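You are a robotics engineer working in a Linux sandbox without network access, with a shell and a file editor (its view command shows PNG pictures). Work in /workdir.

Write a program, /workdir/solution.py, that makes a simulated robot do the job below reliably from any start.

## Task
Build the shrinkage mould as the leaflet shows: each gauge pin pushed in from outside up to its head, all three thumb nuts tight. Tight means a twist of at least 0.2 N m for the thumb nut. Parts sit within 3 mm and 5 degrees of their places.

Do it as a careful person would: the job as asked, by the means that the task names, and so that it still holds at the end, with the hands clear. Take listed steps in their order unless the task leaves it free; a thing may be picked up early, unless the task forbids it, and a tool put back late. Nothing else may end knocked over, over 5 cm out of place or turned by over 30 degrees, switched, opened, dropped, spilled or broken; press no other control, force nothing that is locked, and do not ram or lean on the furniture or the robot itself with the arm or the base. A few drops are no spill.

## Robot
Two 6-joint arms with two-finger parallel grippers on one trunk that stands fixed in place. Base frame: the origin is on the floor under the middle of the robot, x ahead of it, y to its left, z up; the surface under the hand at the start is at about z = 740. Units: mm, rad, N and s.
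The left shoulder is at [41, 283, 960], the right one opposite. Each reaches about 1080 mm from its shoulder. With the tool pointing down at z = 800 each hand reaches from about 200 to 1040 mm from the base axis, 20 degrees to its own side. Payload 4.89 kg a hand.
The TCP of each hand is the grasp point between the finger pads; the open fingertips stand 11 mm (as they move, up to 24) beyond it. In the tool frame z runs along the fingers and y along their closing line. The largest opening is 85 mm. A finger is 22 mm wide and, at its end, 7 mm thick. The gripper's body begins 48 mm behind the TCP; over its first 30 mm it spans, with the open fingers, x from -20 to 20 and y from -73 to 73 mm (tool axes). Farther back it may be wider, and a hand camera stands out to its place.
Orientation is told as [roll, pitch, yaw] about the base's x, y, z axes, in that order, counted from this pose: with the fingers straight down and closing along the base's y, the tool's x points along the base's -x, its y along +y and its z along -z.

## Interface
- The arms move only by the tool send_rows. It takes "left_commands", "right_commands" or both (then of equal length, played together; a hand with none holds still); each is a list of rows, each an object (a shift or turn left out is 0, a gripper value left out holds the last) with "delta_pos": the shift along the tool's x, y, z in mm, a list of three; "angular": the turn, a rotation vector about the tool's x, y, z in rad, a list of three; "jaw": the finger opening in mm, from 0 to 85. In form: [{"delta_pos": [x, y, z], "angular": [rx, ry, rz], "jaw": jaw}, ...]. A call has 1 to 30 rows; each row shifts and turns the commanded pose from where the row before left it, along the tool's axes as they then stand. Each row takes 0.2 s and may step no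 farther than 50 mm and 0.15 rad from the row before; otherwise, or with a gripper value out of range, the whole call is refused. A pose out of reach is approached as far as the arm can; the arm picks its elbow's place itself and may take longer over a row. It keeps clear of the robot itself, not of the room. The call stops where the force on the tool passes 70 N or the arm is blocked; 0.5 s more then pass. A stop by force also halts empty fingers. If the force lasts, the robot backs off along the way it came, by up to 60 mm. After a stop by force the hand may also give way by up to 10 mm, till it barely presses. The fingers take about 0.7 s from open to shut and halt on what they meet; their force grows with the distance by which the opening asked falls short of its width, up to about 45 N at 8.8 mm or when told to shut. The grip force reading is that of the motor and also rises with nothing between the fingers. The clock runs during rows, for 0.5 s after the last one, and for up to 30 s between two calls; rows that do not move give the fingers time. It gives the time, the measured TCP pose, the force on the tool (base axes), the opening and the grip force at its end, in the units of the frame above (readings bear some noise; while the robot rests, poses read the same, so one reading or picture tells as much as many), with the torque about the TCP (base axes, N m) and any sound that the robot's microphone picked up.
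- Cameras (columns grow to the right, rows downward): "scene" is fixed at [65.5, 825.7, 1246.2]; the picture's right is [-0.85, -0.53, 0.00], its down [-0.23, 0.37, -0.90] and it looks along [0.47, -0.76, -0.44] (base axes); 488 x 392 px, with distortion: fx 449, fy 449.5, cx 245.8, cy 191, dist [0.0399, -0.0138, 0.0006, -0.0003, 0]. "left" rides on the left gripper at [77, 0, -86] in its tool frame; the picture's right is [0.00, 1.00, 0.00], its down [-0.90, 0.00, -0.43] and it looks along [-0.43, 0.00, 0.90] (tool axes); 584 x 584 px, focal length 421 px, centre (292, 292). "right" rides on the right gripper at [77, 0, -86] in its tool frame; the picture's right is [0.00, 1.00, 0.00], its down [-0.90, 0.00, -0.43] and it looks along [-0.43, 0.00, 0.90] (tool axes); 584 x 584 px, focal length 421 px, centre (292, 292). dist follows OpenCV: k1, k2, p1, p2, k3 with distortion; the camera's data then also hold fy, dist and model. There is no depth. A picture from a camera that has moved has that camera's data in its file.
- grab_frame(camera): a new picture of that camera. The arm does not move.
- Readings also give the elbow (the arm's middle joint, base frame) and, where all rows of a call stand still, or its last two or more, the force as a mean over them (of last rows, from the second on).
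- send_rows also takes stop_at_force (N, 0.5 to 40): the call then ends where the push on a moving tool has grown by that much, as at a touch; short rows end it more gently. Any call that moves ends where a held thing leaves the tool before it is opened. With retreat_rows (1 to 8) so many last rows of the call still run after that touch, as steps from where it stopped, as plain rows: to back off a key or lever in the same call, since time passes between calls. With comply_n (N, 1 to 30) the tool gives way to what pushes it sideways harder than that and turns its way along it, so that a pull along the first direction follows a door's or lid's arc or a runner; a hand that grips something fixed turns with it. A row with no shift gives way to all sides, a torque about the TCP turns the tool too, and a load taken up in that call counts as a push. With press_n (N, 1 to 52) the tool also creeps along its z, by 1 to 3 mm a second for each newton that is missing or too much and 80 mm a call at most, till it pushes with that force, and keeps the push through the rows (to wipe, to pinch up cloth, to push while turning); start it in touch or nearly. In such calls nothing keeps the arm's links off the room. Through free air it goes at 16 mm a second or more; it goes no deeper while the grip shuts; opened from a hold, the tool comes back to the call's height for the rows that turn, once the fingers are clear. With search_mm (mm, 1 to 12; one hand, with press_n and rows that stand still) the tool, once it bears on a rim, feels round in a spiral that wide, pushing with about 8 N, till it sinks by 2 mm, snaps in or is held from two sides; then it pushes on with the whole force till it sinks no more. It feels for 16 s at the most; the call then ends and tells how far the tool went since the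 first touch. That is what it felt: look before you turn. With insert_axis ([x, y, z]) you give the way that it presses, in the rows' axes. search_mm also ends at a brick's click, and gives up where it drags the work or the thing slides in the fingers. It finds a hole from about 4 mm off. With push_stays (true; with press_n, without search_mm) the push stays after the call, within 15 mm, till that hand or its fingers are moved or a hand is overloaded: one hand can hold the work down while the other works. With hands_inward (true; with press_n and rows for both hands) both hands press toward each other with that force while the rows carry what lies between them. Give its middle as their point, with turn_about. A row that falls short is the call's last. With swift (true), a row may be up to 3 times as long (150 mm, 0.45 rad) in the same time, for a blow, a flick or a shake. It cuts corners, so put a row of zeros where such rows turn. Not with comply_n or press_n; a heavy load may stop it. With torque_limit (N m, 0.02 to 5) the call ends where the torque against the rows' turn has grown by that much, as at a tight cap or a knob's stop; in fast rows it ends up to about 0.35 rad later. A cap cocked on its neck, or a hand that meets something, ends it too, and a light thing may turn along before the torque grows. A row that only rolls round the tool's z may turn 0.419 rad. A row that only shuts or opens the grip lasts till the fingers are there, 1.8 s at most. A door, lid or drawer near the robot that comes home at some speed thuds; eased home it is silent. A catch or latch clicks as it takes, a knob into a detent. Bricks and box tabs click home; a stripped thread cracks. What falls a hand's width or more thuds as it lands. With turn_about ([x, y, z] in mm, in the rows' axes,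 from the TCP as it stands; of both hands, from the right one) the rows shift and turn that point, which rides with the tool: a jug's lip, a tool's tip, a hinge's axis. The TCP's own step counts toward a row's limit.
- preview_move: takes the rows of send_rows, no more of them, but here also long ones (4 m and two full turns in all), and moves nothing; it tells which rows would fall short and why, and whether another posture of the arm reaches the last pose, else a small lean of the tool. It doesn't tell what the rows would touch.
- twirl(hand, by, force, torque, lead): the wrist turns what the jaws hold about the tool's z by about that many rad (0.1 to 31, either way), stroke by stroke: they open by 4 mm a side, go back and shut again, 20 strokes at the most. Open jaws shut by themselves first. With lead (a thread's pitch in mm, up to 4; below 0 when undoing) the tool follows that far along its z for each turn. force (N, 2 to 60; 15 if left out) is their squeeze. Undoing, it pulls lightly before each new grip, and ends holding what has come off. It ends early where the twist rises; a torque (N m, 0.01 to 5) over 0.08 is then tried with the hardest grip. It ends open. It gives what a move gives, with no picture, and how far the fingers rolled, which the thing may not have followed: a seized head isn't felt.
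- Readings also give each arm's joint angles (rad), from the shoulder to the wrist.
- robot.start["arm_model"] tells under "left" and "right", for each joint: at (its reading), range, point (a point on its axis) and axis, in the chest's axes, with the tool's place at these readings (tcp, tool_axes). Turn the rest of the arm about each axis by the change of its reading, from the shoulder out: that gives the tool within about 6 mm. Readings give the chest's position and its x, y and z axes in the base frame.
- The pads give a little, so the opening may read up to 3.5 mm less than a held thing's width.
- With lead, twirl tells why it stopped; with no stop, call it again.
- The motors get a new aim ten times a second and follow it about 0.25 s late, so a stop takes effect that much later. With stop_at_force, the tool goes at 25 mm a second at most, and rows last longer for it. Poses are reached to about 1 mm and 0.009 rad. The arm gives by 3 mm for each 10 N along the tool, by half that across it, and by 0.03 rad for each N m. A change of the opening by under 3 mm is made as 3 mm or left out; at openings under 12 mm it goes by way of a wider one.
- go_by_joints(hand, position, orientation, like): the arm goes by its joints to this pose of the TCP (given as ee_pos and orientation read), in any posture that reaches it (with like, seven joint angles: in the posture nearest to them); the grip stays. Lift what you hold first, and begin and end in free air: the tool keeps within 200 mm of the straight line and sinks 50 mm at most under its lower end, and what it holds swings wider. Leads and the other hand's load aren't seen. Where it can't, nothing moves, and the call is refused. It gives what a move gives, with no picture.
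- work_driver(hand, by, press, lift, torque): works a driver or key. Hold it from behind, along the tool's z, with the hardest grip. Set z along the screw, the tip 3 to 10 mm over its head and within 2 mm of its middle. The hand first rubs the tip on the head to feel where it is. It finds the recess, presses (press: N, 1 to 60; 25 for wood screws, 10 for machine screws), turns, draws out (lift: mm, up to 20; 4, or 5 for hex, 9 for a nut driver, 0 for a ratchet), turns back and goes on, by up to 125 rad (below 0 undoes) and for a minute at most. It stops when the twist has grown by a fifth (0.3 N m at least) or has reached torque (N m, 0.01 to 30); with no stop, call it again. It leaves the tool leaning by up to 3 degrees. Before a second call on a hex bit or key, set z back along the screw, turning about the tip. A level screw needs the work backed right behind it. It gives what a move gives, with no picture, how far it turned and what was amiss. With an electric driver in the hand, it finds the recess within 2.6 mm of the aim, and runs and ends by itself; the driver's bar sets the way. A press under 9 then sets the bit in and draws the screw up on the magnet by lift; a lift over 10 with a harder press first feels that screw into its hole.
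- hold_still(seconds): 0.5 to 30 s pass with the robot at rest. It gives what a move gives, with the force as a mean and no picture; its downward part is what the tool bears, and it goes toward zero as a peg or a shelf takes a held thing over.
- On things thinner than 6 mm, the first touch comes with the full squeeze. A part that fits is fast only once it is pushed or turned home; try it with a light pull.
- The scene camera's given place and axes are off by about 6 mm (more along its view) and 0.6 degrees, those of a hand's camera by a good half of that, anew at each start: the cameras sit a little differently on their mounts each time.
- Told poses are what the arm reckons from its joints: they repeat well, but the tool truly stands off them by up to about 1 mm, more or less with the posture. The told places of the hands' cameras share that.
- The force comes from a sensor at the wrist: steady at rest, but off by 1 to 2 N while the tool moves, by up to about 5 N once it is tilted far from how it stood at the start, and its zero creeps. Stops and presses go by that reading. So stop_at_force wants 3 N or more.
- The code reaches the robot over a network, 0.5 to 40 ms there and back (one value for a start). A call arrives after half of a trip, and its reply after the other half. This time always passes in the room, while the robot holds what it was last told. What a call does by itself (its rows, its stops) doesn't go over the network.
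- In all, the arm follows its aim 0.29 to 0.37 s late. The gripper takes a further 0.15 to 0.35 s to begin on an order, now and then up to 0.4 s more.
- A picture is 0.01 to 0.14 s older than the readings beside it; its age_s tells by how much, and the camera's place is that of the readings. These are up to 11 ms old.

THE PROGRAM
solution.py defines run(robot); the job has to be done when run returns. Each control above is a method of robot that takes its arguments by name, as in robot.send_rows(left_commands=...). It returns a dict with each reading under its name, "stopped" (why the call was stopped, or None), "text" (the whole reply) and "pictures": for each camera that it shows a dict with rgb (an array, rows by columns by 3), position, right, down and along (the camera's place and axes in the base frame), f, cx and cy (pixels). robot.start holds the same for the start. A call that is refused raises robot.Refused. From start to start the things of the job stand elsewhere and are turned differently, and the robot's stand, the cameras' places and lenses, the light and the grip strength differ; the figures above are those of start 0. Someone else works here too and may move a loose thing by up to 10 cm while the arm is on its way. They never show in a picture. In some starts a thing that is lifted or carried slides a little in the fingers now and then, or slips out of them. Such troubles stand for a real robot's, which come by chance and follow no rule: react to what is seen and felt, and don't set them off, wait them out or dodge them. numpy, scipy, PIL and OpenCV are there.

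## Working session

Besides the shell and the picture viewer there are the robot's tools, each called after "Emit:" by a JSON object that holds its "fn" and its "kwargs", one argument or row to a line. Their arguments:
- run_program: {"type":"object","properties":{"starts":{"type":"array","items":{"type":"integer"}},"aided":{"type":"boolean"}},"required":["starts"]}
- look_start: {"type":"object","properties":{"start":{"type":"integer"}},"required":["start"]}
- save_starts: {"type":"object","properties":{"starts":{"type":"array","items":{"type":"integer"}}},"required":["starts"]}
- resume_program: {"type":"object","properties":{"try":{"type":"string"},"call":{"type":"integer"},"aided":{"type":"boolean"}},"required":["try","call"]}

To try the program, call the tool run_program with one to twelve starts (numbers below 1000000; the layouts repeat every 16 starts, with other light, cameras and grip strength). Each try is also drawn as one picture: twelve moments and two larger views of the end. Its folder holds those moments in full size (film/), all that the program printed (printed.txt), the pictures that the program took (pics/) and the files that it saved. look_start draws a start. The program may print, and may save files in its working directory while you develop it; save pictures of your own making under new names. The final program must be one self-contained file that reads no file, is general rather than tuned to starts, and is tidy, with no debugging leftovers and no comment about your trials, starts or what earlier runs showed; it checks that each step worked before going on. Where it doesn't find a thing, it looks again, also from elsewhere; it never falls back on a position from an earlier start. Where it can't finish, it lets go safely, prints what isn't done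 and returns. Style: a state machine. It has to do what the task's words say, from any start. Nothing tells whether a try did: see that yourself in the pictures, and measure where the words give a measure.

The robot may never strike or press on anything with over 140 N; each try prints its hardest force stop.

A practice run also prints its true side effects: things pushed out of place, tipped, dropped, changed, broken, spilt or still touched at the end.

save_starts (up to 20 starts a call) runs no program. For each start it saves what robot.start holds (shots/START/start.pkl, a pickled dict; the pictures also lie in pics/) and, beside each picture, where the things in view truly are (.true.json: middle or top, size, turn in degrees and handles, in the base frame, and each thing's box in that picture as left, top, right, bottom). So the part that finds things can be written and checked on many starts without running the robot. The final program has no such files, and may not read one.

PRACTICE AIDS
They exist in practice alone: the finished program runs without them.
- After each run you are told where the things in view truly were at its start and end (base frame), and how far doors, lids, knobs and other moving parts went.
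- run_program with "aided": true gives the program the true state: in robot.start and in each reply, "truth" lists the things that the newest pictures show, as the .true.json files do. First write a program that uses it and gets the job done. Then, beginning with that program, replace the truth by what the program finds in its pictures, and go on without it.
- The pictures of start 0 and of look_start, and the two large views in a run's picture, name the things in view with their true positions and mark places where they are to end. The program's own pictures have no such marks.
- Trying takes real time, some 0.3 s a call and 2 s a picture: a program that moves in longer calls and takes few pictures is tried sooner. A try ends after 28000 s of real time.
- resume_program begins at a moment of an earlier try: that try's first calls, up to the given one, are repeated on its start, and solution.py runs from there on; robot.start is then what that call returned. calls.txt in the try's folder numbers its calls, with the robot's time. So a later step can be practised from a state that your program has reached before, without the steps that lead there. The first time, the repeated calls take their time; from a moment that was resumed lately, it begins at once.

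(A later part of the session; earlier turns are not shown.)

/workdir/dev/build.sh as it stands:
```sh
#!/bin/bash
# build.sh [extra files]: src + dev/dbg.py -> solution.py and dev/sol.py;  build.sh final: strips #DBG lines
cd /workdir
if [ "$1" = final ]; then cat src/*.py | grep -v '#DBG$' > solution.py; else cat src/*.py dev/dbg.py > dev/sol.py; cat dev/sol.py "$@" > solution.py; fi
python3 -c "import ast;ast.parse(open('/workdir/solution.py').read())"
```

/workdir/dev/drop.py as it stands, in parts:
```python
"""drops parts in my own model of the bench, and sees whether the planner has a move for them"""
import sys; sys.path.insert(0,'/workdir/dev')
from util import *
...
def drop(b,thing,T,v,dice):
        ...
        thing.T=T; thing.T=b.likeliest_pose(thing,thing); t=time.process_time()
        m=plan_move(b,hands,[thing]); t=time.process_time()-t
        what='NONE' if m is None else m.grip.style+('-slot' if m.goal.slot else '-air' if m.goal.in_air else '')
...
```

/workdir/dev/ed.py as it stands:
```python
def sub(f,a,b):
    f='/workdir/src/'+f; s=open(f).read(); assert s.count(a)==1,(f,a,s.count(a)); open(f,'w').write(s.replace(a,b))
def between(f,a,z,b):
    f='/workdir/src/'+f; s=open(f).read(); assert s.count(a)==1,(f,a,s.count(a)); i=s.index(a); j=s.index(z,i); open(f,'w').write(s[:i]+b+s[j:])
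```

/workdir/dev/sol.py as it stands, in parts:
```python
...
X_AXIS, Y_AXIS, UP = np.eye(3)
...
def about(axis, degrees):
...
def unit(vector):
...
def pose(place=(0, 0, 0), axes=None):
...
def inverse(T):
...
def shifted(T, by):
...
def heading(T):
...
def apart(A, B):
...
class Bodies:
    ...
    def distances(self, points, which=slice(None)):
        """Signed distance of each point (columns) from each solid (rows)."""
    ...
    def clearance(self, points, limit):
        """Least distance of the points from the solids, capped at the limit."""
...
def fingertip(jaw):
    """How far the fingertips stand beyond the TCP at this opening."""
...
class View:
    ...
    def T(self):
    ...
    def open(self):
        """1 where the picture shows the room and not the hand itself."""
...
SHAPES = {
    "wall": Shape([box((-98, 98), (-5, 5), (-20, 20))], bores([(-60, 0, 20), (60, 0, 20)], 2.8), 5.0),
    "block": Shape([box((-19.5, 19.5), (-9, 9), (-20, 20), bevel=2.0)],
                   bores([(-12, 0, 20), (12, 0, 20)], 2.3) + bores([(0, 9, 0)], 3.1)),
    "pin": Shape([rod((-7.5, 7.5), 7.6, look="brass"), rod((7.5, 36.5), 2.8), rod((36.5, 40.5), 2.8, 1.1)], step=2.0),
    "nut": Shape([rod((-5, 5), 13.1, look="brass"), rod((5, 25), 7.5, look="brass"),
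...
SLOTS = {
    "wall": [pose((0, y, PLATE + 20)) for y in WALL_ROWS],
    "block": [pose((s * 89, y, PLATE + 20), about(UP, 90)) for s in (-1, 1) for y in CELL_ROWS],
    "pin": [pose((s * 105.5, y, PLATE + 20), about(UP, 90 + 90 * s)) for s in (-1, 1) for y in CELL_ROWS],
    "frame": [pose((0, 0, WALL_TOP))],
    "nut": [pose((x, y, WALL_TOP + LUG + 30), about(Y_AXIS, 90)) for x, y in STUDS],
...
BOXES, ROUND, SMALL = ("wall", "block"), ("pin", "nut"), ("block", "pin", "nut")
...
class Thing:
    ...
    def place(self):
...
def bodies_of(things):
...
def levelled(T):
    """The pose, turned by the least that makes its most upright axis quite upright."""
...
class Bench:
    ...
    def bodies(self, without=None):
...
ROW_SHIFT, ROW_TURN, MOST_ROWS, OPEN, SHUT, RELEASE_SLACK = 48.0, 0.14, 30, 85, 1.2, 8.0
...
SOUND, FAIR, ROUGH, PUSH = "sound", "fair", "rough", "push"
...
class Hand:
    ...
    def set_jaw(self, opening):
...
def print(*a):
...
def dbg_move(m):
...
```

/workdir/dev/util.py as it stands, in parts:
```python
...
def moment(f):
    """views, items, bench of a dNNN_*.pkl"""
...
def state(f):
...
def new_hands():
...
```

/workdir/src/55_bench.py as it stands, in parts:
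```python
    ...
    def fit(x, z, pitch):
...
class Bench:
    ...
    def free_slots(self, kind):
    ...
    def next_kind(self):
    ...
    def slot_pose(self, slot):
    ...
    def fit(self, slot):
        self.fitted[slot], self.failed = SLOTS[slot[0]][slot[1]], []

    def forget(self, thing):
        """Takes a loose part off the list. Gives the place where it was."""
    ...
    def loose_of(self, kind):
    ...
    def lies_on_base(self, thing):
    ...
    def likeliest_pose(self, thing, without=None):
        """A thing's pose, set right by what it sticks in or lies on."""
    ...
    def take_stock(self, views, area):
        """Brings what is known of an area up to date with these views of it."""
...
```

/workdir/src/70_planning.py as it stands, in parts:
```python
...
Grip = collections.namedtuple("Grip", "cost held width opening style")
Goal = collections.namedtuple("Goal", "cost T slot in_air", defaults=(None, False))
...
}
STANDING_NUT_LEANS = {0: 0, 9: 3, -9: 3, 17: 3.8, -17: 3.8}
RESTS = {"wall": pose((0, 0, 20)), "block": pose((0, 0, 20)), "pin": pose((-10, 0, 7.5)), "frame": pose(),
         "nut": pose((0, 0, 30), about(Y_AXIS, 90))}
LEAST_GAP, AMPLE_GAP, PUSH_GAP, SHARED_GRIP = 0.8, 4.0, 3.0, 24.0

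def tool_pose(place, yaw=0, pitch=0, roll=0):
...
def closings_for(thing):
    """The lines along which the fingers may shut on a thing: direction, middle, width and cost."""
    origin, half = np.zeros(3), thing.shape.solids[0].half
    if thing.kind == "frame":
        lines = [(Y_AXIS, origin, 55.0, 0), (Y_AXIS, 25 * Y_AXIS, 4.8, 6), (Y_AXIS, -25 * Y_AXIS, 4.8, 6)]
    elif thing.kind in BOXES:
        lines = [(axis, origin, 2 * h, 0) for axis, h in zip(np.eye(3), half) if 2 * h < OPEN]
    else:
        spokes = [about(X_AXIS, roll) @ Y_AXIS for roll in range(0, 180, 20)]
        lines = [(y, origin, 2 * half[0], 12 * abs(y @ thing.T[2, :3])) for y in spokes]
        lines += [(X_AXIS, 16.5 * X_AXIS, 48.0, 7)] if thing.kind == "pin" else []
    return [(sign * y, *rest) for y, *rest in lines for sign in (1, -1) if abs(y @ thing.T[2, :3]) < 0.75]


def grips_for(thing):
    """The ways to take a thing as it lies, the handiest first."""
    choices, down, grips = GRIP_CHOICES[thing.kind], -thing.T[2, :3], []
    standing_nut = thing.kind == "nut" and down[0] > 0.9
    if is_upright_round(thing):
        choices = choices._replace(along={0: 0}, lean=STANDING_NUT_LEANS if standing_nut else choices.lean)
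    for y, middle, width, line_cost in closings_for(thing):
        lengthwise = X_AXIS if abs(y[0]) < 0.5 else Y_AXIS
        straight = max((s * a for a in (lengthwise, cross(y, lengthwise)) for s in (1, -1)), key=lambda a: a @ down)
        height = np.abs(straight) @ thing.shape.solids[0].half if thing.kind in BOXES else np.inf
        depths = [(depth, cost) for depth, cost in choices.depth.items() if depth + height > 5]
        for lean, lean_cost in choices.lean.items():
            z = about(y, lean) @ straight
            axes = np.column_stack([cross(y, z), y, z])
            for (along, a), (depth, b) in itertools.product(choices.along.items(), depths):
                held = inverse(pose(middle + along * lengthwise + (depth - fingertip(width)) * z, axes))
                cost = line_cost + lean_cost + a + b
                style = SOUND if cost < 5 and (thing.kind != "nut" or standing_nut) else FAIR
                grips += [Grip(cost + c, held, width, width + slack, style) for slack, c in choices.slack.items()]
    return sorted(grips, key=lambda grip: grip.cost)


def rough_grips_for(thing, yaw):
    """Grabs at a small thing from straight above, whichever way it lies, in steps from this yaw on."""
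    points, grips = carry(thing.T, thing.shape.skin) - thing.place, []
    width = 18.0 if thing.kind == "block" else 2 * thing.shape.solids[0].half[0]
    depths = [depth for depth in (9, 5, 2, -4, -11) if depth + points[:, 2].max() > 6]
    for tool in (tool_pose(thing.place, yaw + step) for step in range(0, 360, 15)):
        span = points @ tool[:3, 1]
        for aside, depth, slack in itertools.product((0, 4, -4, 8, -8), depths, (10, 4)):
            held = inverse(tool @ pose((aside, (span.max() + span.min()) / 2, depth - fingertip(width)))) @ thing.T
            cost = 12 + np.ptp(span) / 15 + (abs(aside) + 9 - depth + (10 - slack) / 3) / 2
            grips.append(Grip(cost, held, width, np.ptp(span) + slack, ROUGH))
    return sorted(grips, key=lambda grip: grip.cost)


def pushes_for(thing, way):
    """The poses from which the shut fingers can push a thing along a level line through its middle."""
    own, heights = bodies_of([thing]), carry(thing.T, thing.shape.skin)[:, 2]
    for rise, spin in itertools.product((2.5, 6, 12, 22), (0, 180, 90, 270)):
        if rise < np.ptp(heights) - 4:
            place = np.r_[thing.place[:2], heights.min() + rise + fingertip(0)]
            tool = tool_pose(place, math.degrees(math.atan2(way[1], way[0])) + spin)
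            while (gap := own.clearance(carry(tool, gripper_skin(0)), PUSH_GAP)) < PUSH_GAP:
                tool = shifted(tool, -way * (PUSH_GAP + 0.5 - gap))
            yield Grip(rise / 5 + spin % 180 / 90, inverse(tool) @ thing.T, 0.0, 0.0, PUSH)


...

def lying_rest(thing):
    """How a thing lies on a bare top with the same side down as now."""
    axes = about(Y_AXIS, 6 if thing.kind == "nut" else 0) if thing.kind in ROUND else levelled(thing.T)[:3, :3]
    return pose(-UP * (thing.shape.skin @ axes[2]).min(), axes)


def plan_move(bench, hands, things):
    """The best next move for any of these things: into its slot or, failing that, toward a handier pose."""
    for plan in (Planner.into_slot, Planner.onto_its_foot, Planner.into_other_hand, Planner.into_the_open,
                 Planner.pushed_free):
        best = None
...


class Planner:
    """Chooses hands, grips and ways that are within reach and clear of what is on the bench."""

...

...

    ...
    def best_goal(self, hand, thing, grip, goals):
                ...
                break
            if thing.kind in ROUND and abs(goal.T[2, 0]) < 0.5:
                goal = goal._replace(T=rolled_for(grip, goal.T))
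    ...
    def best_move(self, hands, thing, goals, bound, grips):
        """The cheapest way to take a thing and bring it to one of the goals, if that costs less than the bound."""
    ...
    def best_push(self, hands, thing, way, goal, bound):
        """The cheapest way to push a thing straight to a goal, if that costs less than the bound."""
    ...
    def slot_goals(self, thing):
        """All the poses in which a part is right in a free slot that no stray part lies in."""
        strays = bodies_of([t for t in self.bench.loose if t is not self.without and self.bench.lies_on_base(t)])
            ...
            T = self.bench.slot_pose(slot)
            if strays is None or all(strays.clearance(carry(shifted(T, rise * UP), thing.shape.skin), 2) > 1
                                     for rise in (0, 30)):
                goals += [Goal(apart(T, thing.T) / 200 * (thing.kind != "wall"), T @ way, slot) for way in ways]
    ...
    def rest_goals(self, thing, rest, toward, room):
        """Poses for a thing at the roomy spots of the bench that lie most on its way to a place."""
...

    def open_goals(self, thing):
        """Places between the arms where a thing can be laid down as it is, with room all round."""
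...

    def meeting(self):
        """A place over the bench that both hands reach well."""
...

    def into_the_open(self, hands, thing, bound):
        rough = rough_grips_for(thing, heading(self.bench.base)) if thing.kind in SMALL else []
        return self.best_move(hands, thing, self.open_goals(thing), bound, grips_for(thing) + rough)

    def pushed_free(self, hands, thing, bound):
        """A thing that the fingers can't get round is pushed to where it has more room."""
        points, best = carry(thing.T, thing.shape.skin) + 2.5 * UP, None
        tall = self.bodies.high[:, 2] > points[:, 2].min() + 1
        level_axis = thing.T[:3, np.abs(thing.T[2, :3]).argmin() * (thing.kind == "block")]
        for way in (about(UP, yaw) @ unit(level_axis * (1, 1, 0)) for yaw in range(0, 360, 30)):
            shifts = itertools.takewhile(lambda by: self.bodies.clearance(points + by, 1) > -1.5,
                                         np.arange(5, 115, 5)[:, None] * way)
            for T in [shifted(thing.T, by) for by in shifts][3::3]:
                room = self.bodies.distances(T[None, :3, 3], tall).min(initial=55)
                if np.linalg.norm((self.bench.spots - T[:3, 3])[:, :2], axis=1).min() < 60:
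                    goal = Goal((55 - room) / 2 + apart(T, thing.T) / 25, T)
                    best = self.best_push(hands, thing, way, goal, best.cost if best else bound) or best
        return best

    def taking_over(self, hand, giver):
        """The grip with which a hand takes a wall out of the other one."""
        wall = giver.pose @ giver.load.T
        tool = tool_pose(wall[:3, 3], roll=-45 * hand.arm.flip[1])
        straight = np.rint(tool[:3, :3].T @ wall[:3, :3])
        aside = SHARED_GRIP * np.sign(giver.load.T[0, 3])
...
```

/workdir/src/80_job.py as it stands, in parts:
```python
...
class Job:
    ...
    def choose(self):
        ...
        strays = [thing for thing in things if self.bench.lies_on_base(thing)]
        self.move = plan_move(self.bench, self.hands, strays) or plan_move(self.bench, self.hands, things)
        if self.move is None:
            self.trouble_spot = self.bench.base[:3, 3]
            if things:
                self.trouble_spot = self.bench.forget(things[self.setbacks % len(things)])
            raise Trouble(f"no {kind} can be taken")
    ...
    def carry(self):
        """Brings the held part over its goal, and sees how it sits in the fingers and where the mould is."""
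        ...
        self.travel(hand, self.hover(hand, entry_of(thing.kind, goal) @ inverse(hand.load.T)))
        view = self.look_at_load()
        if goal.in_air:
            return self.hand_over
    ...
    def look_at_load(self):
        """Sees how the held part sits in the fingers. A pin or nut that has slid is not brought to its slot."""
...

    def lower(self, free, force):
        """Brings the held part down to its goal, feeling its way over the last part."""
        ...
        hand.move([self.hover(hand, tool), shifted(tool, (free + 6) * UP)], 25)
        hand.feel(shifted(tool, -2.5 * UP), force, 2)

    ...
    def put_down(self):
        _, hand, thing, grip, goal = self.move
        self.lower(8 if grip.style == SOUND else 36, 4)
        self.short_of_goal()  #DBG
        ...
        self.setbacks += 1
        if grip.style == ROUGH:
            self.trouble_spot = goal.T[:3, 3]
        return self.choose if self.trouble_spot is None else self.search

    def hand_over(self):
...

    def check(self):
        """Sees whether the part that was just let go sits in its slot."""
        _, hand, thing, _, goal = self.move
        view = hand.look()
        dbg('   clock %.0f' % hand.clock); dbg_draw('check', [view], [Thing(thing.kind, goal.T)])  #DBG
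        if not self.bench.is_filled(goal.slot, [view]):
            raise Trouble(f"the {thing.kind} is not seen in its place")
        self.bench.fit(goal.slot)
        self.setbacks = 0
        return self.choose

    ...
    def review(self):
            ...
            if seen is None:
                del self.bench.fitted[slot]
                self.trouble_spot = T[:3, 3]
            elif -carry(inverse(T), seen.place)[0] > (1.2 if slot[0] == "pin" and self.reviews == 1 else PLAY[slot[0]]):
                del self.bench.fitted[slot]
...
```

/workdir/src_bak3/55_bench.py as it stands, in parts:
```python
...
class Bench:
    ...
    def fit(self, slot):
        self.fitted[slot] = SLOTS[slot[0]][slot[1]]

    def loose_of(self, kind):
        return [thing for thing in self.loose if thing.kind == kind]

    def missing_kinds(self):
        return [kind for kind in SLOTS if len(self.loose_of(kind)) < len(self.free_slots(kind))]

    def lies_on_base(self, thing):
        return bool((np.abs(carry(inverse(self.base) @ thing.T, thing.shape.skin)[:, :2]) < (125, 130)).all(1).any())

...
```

View /tmp/b.png

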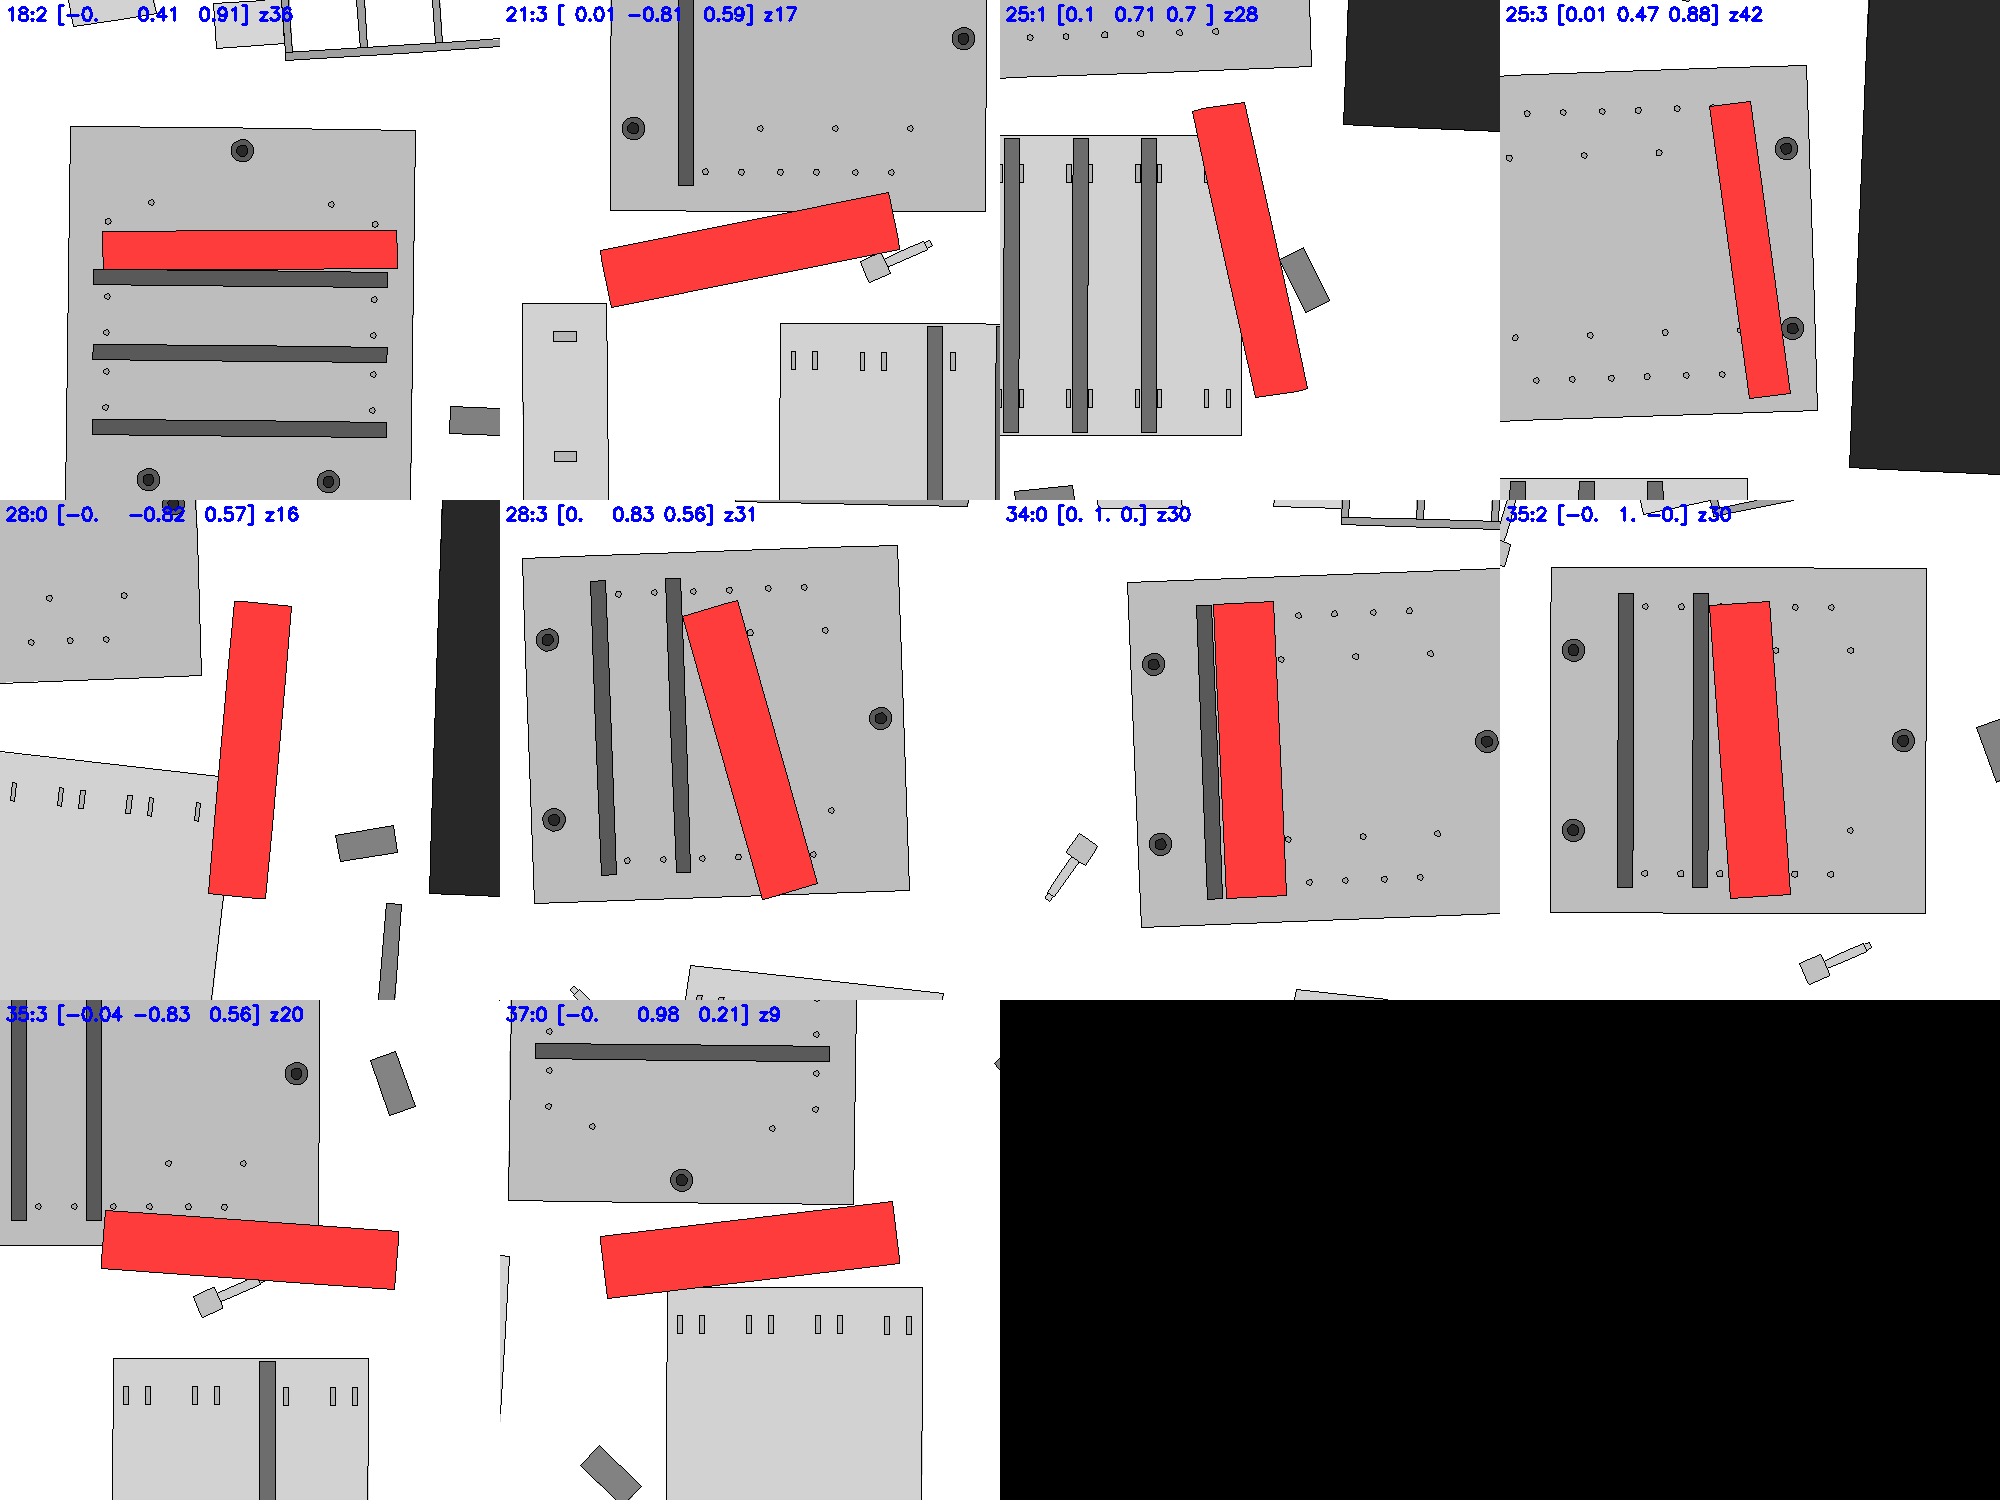

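View /tmp/a.png

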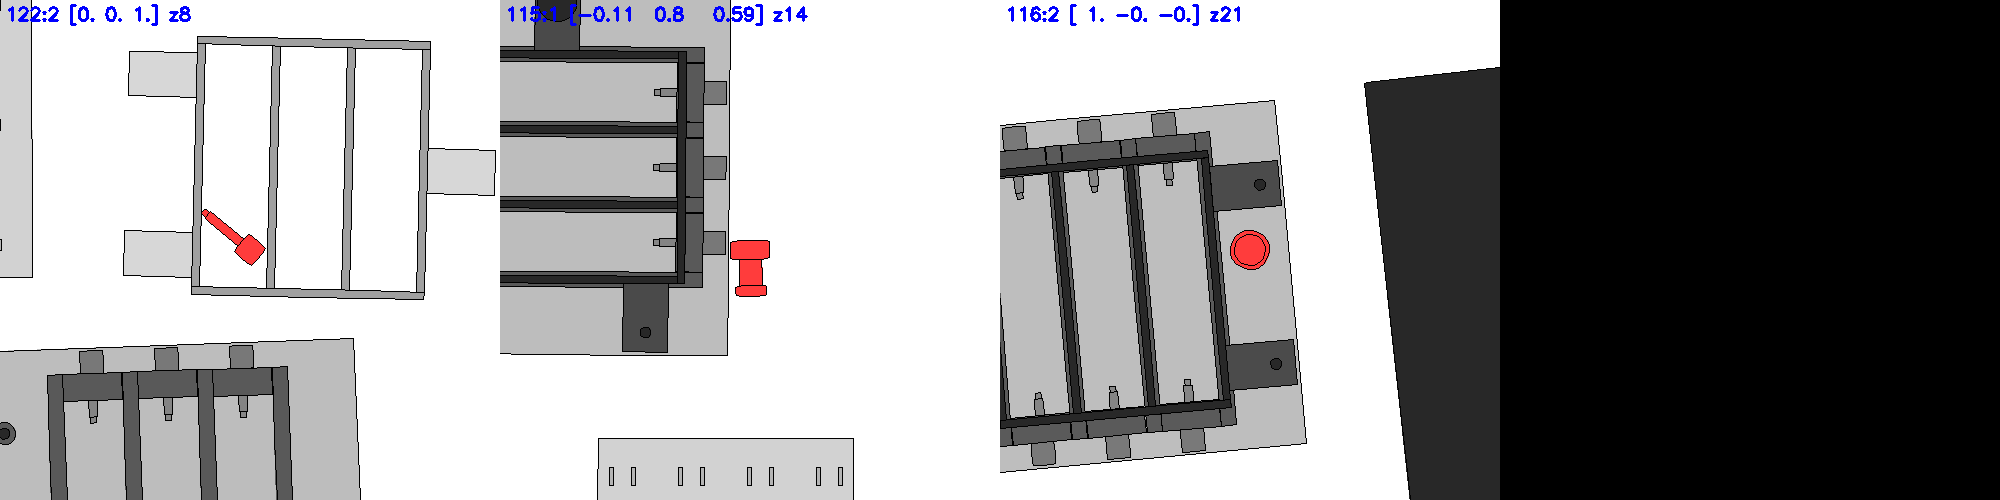

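```bash
cd /workdir && python3 - <<'E'
import sys; sys.path.insert(0,'/workdir/dev')
from ed import *
P='70_planning.py'
between(P,'def rough_grips_for(','def pushes_for(','''def rough_grips_for(thing):
    """Grabs at a thing from straight above, whichever way it lies."""
    points, grips = carry(thing.T, thing.shape.skin) - thing.place, []
    depths = [depth for depth in (14, 9, 5, 2, -4, -11) if 6 - points[:, 2].max() < depth < 3 - points[:, 2].min()]
    step, least = (15, 40) if thing.kind == "wall" else (4, 15)
    for tool in (tool_pose(thing.place, heading(thing.T) + yaw) for yaw in np.arange(0, 360, 7.5)):
        span = points @ tool[:3, 1]
        width, middle = min(np.ptp(span), least), (span.max() + span.min()) / 2
        for aside, depth, slack in itertools.product(range(-2, 3), depths, (10, 4)) if np.ptp(span) < 62 else ():
            held = inverse(tool @ pose((step * aside, middle, depth - fingertip(width)))) @ thing.T
            cost = 12 + np.ptp(span) / 15 + 2 * abs(aside) + (14 - depth) / 3 + (10 - slack) / 6
            grips.append(Grip(cost, held, width, np.ptp(span) + slack, ROUGH))
    return sorted(grips, key=lambda grip: grip.cost)


''')
sub(P,'''        lines = [(y, origin, 2 * half[0], 12 * abs(y @ thing.T[2, :3])) for y in spokes]
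''','''        along, width = FAR_ENDS[thing.kind] if thing.T[2, 0] > 0.9 else (0.0, 2 * half[0])
        lines = [(y, along * X_AXIS, width, 12 * abs(y @ thing.T[2, :3])) for y in spokes]
''')
sub(P,'''STANDING_NUT_LEANS = {0: 0, 9: 3, -9: 3, 17: 3.8, -17: 3.8}
''','''STANDING_NUT_LEANS, LAYING_LEANS = {0: 0, 9: 3, -9: 3, 17: 3.8, -17: 3.8}, {45: 5, -45: 5, 58: 6, -58: 6}
FAR_ENDS = {"pin": (31.0, 5.6), "nut": (27.5, 20.6)}  # where, and how thick, one that stands on its head is taken
''')
sub(P,'STANDING_NUT_LEANS if standing_nut else choices.lean','STANDING_NUT_LEANS if standing_nut else LAYING_LEANS')
between(P,'    def open_goals(self, thing):','    def meeting(','''    def open_goals(self, thing, axes=None):
        """Places between the arms, with room all round, where a thing can be laid down or else lowered as it is."""
        if axes is None:
            axes = about(Y_AXIS, 6 * (thing.kind == "nut")) if thing.kind in ROUND else levelled(thing.T)[:3, :3]
        rest = pose(-UP * (thing.shape.skin @ axes[2]).min(), axes)
        spots = itertools.islice(filter(None, self.rest_goals(thing, rest, self.meeting(), 30)), 8)
        return [goal for here in spots for goal in here if apart(goal.T, thing.T) > 60]

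''')
between(P,'def lying_rest(thing):','def plan_move(','')
between(P,'    def into_the_open(','    def taking_over(','''    def into_the_open(self, hands, thing, bound):
        return self.best_move(hands, thing, self.open_goals(thing), bound, grips_for(thing))

    def grabbed_out(self, hands, thing, bound):
        return self.best_move(hands, thing, self.open_goals(thing, thing.T[:3, :3]), bound, rough_grips_for(thing))

    def pushed_free(self, hands, thing, bound):
        """A thing that the fingers can't get round is pushed to where they have more room."""
        points, best = carry(thing.T, thing.shape.skin) + 2.5 * UP, None
        tall = self.bodies.high[:, 2] > points[:, 2].min() + 2
        tips = np.array([carry(thing.T @ inverse(grip.held), (0, side * (grip.opening / 2 + 6), fingertip(grip.width)))
                         for grip in rough_grips_for(thing) for side in (-1, 1)]).reshape(-1, 3)
        level_axis = thing.T[:3, np.abs(thing.T[2, :2]).argmin() if abs(thing.T[2, 0]) > 0.5 else 0]
        for way in (about(UP, yaw) @ unit(level_axis * (1, 1, 0)) for yaw in range(0, 360, 30)):
            shifts = itertools.takewhile(lambda by: self.bodies.clearance(points + by, 1) > -1.5,
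                                         np.arange(5, 115, 5)[:, None] * way)
            for by in list(shifts)[3::3]:
                room = self.bodies.distances(tips + by, tall).min(0, initial=18).reshape(-1, 2).min(1).max(initial=0)
                if np.linalg.norm((self.bench.spots - thing.place - by)[:, :2], axis=1).min() < 60:
                    goal = Goal(1.5 * (18 - room) + np.linalg.norm(by) / 25, shifted(thing.T, by))
                    best = self.best_push(hands, thing, way, goal, best.cost if best else bound) or best
        return best

''')
sub(P,'                 Planner.pushed_free):','                 Planner.grabbed_out, Planner.pushed_free):')
sub(P,"            if thing.kind in ROUND and abs(goal.T[2, 0]) < 0.5:","            if thing.kind in ROUND and abs(goal.T[2, 0]) < 0.5 and grip.style != ROUGH:")
J='80_job.py'
sub(J,'''        view = self.look_at_load()
        if goal.in_air:''','''        if grip.style == ROUGH:
            return self.put_down
        view = self.look_at_load()
        if goal.in_air:''')
sub(J,'''    def lower(self, free, force):''','''    def lower(self, free, force, beyond=2.5):''')
sub(J,'shifted(tool, -2.5 * UP), force, 2)','shifted(tool, -beyond * UP), force, 2)')
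sub(J,'self.lower(8 if grip.style == SOUND else 36, 4)','self.lower(8 if grip.style == SOUND else 36, 4, 15 if grip.style == ROUGH else 2.5)')
E
dev/build.sh; export OMP_NUM_THREADS=1 OPENBLAS_NUM_THREADS=1; timeout 570 python3 dev/drop.py 15 70 wall > /tmp/d1.txt 2>&1 & timeout 570 python3 dev/drop.py 100 135 pin,nut > /tmp/d2.txt 2>&1; wait; cat /tmp/d1.txt /tmp/d2.txt
```

```text
18 2 wall push in base [ 6. 44. 36.] up [-0.    0.41  0.91] 8s cost 6 [-20.  -0.   0.]
21 3 wall rough in base [141. -32.  17.] up [ 0.01 -0.81  0.59] 2s cost 23 [243. -28.   0.]
25 1 wall push in base [-236.  -80.   28.] up [0.1  0.71 0.7 ] 6s cost 2 [ -6. -19.   0.]
25 3 wall rough in base [ -7. -83.  42.] up [0.01 0.47 0.88] 3s cost 22 [131. 343. -21.]
31 0 wall rough in base [-244.   99.   17.] up [-0.   -0.73 -0.68] 10s cost 28 [305. 587.   0.]
31 2 wall rough in base [-41. -35.  28.] up [-0.04  0.99 -0.13] 3s cost 27 [179. 379. -16.]
34 0 wall push in base [ -1. -48.  30.] up [0. 1. 0.] 6s cost 5 [  4. -95.   0.]
35 2 wall push in base [ 6.  8. 30.] up [-0.  1. -0.] 5s cost 5 [  6. -80.   0.]
35 3 wall rough in base [118.  79.  20.] up [-0.04 -0.83  0.56] 3s cost 20 [ 181. -152.   -1.]
37 0 wall push in base [-46. 156.   9.] up [-0.    0.98  0.21] 6s cost 7 [109.  13.   0.]
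41 1 wall push in base [29. 63. 28.] up [ 0.05  0.99 -0.09] 5s cost 5 [  7. -49.   0.]
42 2 wall push in base [-2.  2. 30.] up [0. 1. 0.] 4s cost 5 [  9. -95.   0.]
43 0 wall push in base [  1. -48.  30.] up [-0.  1.  0.] 5s cost 5 [-95.   1.   0.]
45 2 wall rough in base [ 24. -26.  30.] up [0.01 0.9  0.44] 3s cost 18 [222. -35. -16.]
46 2 wall push in base [ 3.  2. 30.] up [ 0. -1.  0.] 5s cost 5 [95. -1.  0.]
46 3 wall push in base [-118.  172.   11.] up [-0.02  0.97  0.23] 3s cost 4 [35.  3.  0.]
48 0 wall rough in base [289. 113.  21.] up [-0.    0.89 -0.45] 2s cost 18 [148.  19.  -8.]
50 0 wall push in base [ -1. -48.  30.] up [0. 1. 0.] 6s cost 5 [  0. -95.   0.]
51 2 wall rough in base [  31. -296.   19.] up [0.   0.64 0.77] 4s cost 19 [228. 111.   0.]
53 2 wall push in base [-41.   2.  27.] up [-0.06  1.   -0.  ] 6s cost 4 [  2. -50.   0.]
58 0 wall rough in base [88. 74. 28.] up [-0.   -0.94 -0.35] 4s cost 28 [ 236. -132.  -16.]
59 2 wall push in base [ 2. 52. 30.] up [ 0. -1.  0.] 5s cost 5 [95. -1.  0.]
60 1 wall rough in base [ 156. -252.   21.] up [-0.    0.89 -0.45] 3s cost 18 [103.  68.  -8.]
63 0 wall push in base [269. 163.  19.] up [ 0.   -0.62  0.78] 10s cost 6 [-3. 50.  0.]
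65 0 wall push in base [  3. -52.  30.] up [-0. -1.  0.] 4s cost 5 [  9. -95.   0.]
66 0 wall push in base [ 2.  8. 30.] up [ 0. -1. -0.] 4s cost 5 [95.  6.  0.]
66 1 wall push in base [ 1.  2. 30.] up [-0. -1.  0.] 4s cost 5 [95. -1.  0.]
67 1 wall push in base [-7.  1. 27.] up [ 0.   -0.96  0.28] 4s cost 2 [-20.  -4.   0.]
[(('wall', 'fair'), 9), (('wall', 'push'), 18), (('wall', 'rough'), 10), (('wall', 'sound-air'), 87), (('wall', 'sound-slot'), 96)]
102 3 pin rough in base [-256.  -21.    7.] up [ 1. -0. -0.] 28s cost 19 [ 205. -201.    0.]
105 1 nut fair in base [  -5. -160.    5.] up [ 1.  0. -0.] 34s cost 11 [356. -38.   9.]
107 2 nut fair in base [399.  24.   5.] up [ 1.  0. -0.] 33s cost 11 [ -22. -158.    9.]
109 2 nut fair in base [-108.  101.   30.] up [-0.11  0.96 -0.27] 15s cost 16 [-41. 122.   1.]
111 1 nut fair in base [148. -77.   5.] up [ 1. -0.  0.] 16s cost 11 [59. 42.  9.]
111 3 nut fair in base [ 142. -115.    5.] up [ 1. -0. -0.] 20s cost 11 [65. 56.  9.]
112 0 nut fair in base [ 345. -110.    5.] up [ 1. -0.  0.] 13s cost 11 [ -83. -110.    9.]
115 0 nut fair in base [ 106. -145.    5.] up [ 1.  0. -0.] 17s cost 11 [100.  84.   9.]
115 1 nut rough in base [129. -55.  13.] up [-0.11  0.8   0.59] 44s cost 20 [77. 19. -0.]
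115 3 nut fair in base [ 118. -141.    5.] up [ 1.  0. -0.] 14s cost 11 [89. 80.  9.]
116 1 nut fair in base [ 117. -165.   14.] up [-0.11  0.73  0.67] 17s cost 3 [-88. 103.  -0.]
116 2 nut rough in base [ 17. -99.  21.] up [ 1. -0. -0.] 12s cost 28 [-332.  -67.  -16.]
122 2 pin rough in base [-177.   58.    7.] up [0. 0. 1.] 20s cost 25 [ 141. -114.    0.]
130 0 nut fair in base [   0. -323.    5.] up [ 1. -0. -0.] 18s cost 11 [-12. -84.   9.]
130 2 nut fair in base [   2. -327.    5.] up [ 1. -0. -0.] 21s cost 11 [-11. -88.   9.]
[(('nut', 'fair'), 57), (('nut', 'rough'), 2), (('nut', 'sound-slot'), 9), (('pin', 'fair'), 7), (('pin', 'rough'), 2), (('pin', 'sound'), 18), (('pin', 'sound-slot'), 45)]
```

```bash
cd /workdir && python3 - <<'E'
import sys; sys.path.insert(0,'/workdir/dev')
from ed import *
P='70_planning.py'
sub(P,'''            if strays is None or all(strays.clearance(carry(shifted(T, rise * UP), thing.shape.skin), 2) > 1
                                     for rise in (0, 30)):''','''            points = np.vstack([carry(shifted(T, rise * UP), thing.shape.skin) for rise in (0, 30)])
            if strays is None or strays.clearance(points, FINGER_ROOM) >= FINGER_ROOM:''')
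sub(P,'LEAST_GAP, AMPLE_GAP, PUSH_GAP, SHARED_GRIP = 0.8, 4.0, 3.0, 24.0','LEAST_GAP, AMPLE_GAP, PUSH_GAP, FINGER_ROOM, SHARED_GRIP = 0.8, 4.0, 3.0, 14.0, 24.0')
sub(P,'''"""All the poses in which a part is right in a free slot that no stray part lies in."""''','''"""All the poses in which a part is right in a free slot that no stray part lies at."""''')
sub(P,'''class Planner:''','''def plan_room(bench, hands, strays):
    """A move that takes a fitted wall out again, where a fallen one lies too close to it to be taken."""
    for slot in [slot for slot in bench.fitted if slot[0] == "wall" and strays and bench.next_kind() == "wall"]:
        T = bench.slot_pose(slot)
        if bodies_of(strays).clearance(carry(T, SHAPES["wall"].skin), FINGER_ROOM) < FINGER_ROOM:
            wall = bench.unfit(slot, T)
            move = plan_move(bench, hands, [wall])
            if move and move.grip.style in (SOUND, FAIR):
                return move
            bench.forget(wall)
            bench.fit(slot)
    return None


class Planner:''')
sub('55_bench.py','''        self.fitted[slot], self.failed = SLOTS[slot[0]][slot[1]], []
''','''        self.fitted[slot] = SLOTS[slot[0]][slot[1]]

    def unfit(self, slot, T):
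        """Counts a fitted part as loose again, in this pose."""
        del self.fitted[slot]
        part = Thing(slot[0], T)
        part.T = self.likeliest_pose(part)
        self.loose.append(part)
        return part
''')
J='80_job.py'
sub(J,'''                del self.bench.fitted[slot]
                self.bench.loose.append(Thing(seen.kind, self.bench.likeliest_pose(seen)))
''','''                self.bench.unfit(slot, seen.T)
''')
sub(J,'''        self.setbacks = 0
        return self.choose''','''        self.setbacks, self.bench.failed = 0, []
        return self.choose''')
sub(J,'''        self.move = plan_move(self.bench, self.hands, strays) or plan_move(self.bench, self.hands, things)
''','''        self.move = plan_move(self.bench, self.hands, strays)
        if self.move is None or self.move.grip.style == PUSH:
            self.move = plan_room(self.bench, self.hands, strays) or self.move
        self.move = self.move or plan_move(self.bench, self.hands, things)
''')
sub(J,'''    def check(self):
        """Sees whether the part that was just let go sits in its slot."""
        _, hand, thing, _, goal = self.move
''','''    def check(self):
        """Sees whether the part that was just let go sits in its slot."""
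        _, hand, thing, _, goal = self.move
        if hand.width < 10:
            hand.set_jaw(OPEN)
''')
s=open('dev/drop.py').read()
s=s.replace("m=plan_move(b,hands,[thing]); t=","m=plan_move(b,hands,[thing]); keep=dict(b.fitted),list(b.loose); r=(m is None or m.grip.style==PUSH) and b.lies_on_base(thing) and plan_room(b,hands,[thing]); b.fitted,b.loose=keep\n        if r: print('   room',r.grip.style,r.goal.slot,r.cost)\n        t=")
open('dev/drop.py','w').write(s)
E
dev/build.sh; export OMP_NUM_THREADS=1 OPENBLAS_NUM_THREADS=1; cat > /tmp/a.py <<'E'
import sys; sys.path.insert(0,'/workdir/dev')
from util import *
hands=new_hands()
# creeping pins at the end
for r in ('010_start21','010_start20','009_start7'):
    f=sorted(glob.glob('runs/%s/state_*.pkl'%r))[-1]; b=state(f)
    for t in list(b.loose): b.loose.remove(t)
    for k in SLOTS:
        for s in b.free_slots(k): b.fit(s)
    for i in range(6):
        p=b.unfit(('pin',i),b.slot_pose(('pin',i))@pose((-2,0,0))); m=plan_move(b,hands,[p]); 
        print(r,i,m and (m.hand.side,m.grip.style,round(m.cost,1),m.grip.held[:3,3],m.goal.slot)); b.forget(p); b.fit(('pin',i))
# start 16
views,items,b=moment('runs/010_start16/d010_search.pkl')
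b.loose=[t for t in b.loose if not(t.kind=='wall' and abs(t.place[0]-676)<10)]
print([t.place for t in b.loose_of('wall')])
b.take_stock(views,(450,850,-530,-110))
for t in b.loose_of('wall'):
    m=plan_move(b,hands,[t]); print(t.place,t.T[2,:3]); m and (dbg_move(m),print(m.grip.style))
views,items,b=moment('runs/010_start26/d012_inspect.pkl')
m=plan_move(b,hands,[t for t in b.loose_of('wall') if t.place[2]<750]); dbg_move(m); print(m.grip.style)
E
timeout 400 python3 dev/drop.py 40 47 wall > /tmp/d1.txt 2>&1 & python3 /tmp/a.py | grep -v "filled?"; wait; cat /tmp/d1.txt
```

```text
010_start21 0 ('left', 'push', np.float64(1.6), array([-22.  ,  -0.  ,  19.12]), ('pin', 0))
010_start21 1 ('left', 'push', np.float64(1.5), array([-22.  ,  -0.  ,  19.12]), ('pin', 1))
010_start21 2 ('left', 'push', np.float64(1.5), array([-22.  ,   0.  ,  19.12]), ('pin', 2))
010_start21 3 ('right', 'push', np.float64(1.7), array([-22.  ,  -0.  ,  19.12]), ('pin', 3))
010_start21 4 ('right', 'push', np.float64(1.7), array([-22.  ,  -0.  ,  19.12]), ('pin', 4))
010_start21 5 ('right', 'push', np.float64(1.6), array([-22.  ,   0.  ,  19.12]), ('pin', 5))
010_start20 0 ('left', 'push', np.float64(1.2), array([22.  ,  0.  , 19.12]), ('pin', 0))
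010_start20 1 ('left', 'push', np.float64(1.9), array([22.  , -0.  , 19.12]), ('pin', 1))
010_start20 2 ('right', 'push', np.float64(2.7), array([22.  , -0.  , 19.12]), ('pin', 2))
010_start20 3 ('left', 'push', np.float64(1.0), array([-22.  ,  -0.  ,  19.12]), ('pin', 3))
010_start20 4 ('left', 'push', np.float64(1.1), array([-22.  ,   0.  ,  19.12]), ('pin', 4))
010_start20 5 ('left', 'push', np.float64(1.1), array([-22.  ,   0.  ,  19.12]), ('pin', 5))
009_start7 0 ('left', 'push', np.float64(1.2), array([-22.  ,  -0.  ,  19.12]), ('pin', 0))
009_start7 1 ('left', 'push', np.float64(1.2), array([-22.  ,   0.  ,  19.12]), ('pin', 1))
009_start7 2 ('left', 'push', np.float64(1.1), array([-22.  ,  -0.  ,  19.12]), ('pin', 2))
009_start7 3 ('right', 'push', np.float64(1.1), array([22.  ,  0.  , 19.12]), ('pin', 3))
009_start7 4 ('left', 'push', np.float64(1.2), array([22.  ,  0.  , 19.12]), ('pin', 4))
009_start7 5 ('left', 'push', np.float64(1.1), array([22.  ,  0.  , 19.12]), ('pin', 5))
[array([ 659.08, -307.94,  767.97])]
      fallen? wall 0.41 0.81 [ 688.26 -299.84  773.82] [0.01 0.62 0.78] -0.4
      fallen? wall 0.39 0.81 [ 688.27 -299.81  773.78] [-0.01  0.62 -0.78] -0.4
      fallen? wall 0.34 0.67 [ 688.32 -299.72  775.15] [0.03 0.62 0.78] 0.2
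      fallen? wall 0.34 0.43 [ 692.24 -300.36  782.49] [-0.01  1.    0.06] -0.4
      fallen? wall 0.33 0.41 [ 675.27 -298.77  771.29] [-0.01  0.    1.  ] -1.3
      fallen? wall 0.33 0.57 [ 685.4  -299.76  770.7 ] [-0.01  0.82 -0.58] -4.9
      fallen? wall 0.33 0.63 [ 688.09 -299.84  773.75] [0.01 0.61 0.79] -0.4
      fallen? wall 0.32 0.40 [ 674.37 -299.66  773.16] [-0.01  0.01  1.  ] -3.2
      fallen? wall 0.32 0.46 [ 687.44 -314.89  775.76] [-0.    0.63 -0.78] 0.2
      fallen? wall 0.32 0.47 [ 676.53 -298.46  766.62] [-0.    0.02  1.  ] -1.9
      fallen? wall 0.32 0.37 [ 664.   -305.64  767.26] [-0.05 -0.58  0.82] -5.0
      fallen? wall 0.31 0.29 [ 692.91 -289.27  785.99] [0.06 1.   0.07] 0.5
   found wall 0.81 [ 688.26 -299.84  773.82] [0.01 0.62 0.78] yaw -94 []
[ 659.08 -307.94  767.97] [-0. -0.  1.]
   MOVE right wall at [ 659. -308.  768.] -> [ 660. -328.  768.] cost 6.2 grip 4.4 open 0 held [112.5   0.   26. ] lean 0/0 cpu 26
push
[ 688.26 -299.84  773.82] [0.01 0.62 0.78]
   MOVE right wall at [ 688. -300.  774.] -> [760. -95. 760.] cost 31.3 grip 28.2 open 68 held [30.   0.  33.7] lean 0/0 cpu 29
rough
   MOVE right wall at [ 694. -233.  745.] -> [ 744. -234.  745.] cost 5.3 grip 2.2 open 0 held [   0.  -114.    24.5] lean 0/0 cpu 32
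push
   room sound None 3.118469366222212
41 1 wall push in base [29. 63. 28.] up [ 0.05  0.99 -0.09] 6s cost 5 [  7. -49.   0.]
   room sound ('wall', 3) 2.9169546493128897
42 2 wall push in base [-2.  2. 30.] up [0. 1. 0.] 5s cost 5 [  9. -95.   0.]
   room sound ('wall', 2) 2.1240259099257317
43 0 wall push in base [  1. -48.  30.] up [-0.  1.  0.] 6s cost 5 [-95.   1.   0.]
45 2 wall rough in base [ 24. -26.  30.] up [0.01 0.9  0.44] 2s cost 18 [222. -35. -16.]
   room sound ('wall', 3) 2.1177133943055666
46 2 wall push in base [ 3.  2. 30.] up [ 0. -1.  0.] 3s cost 5 [95. -1.  0.]
46 3 wall push in base [-118.  172.   11.] up [-0.02  0.97  0.23] 2s cost 4 [35.  3.  0.]
[(('wall', 'push'), 5), (('wall', 'rough'), 1), (('wall', 'sound-air'), 8), (('wall', 'sound-slot'), 14)]
```

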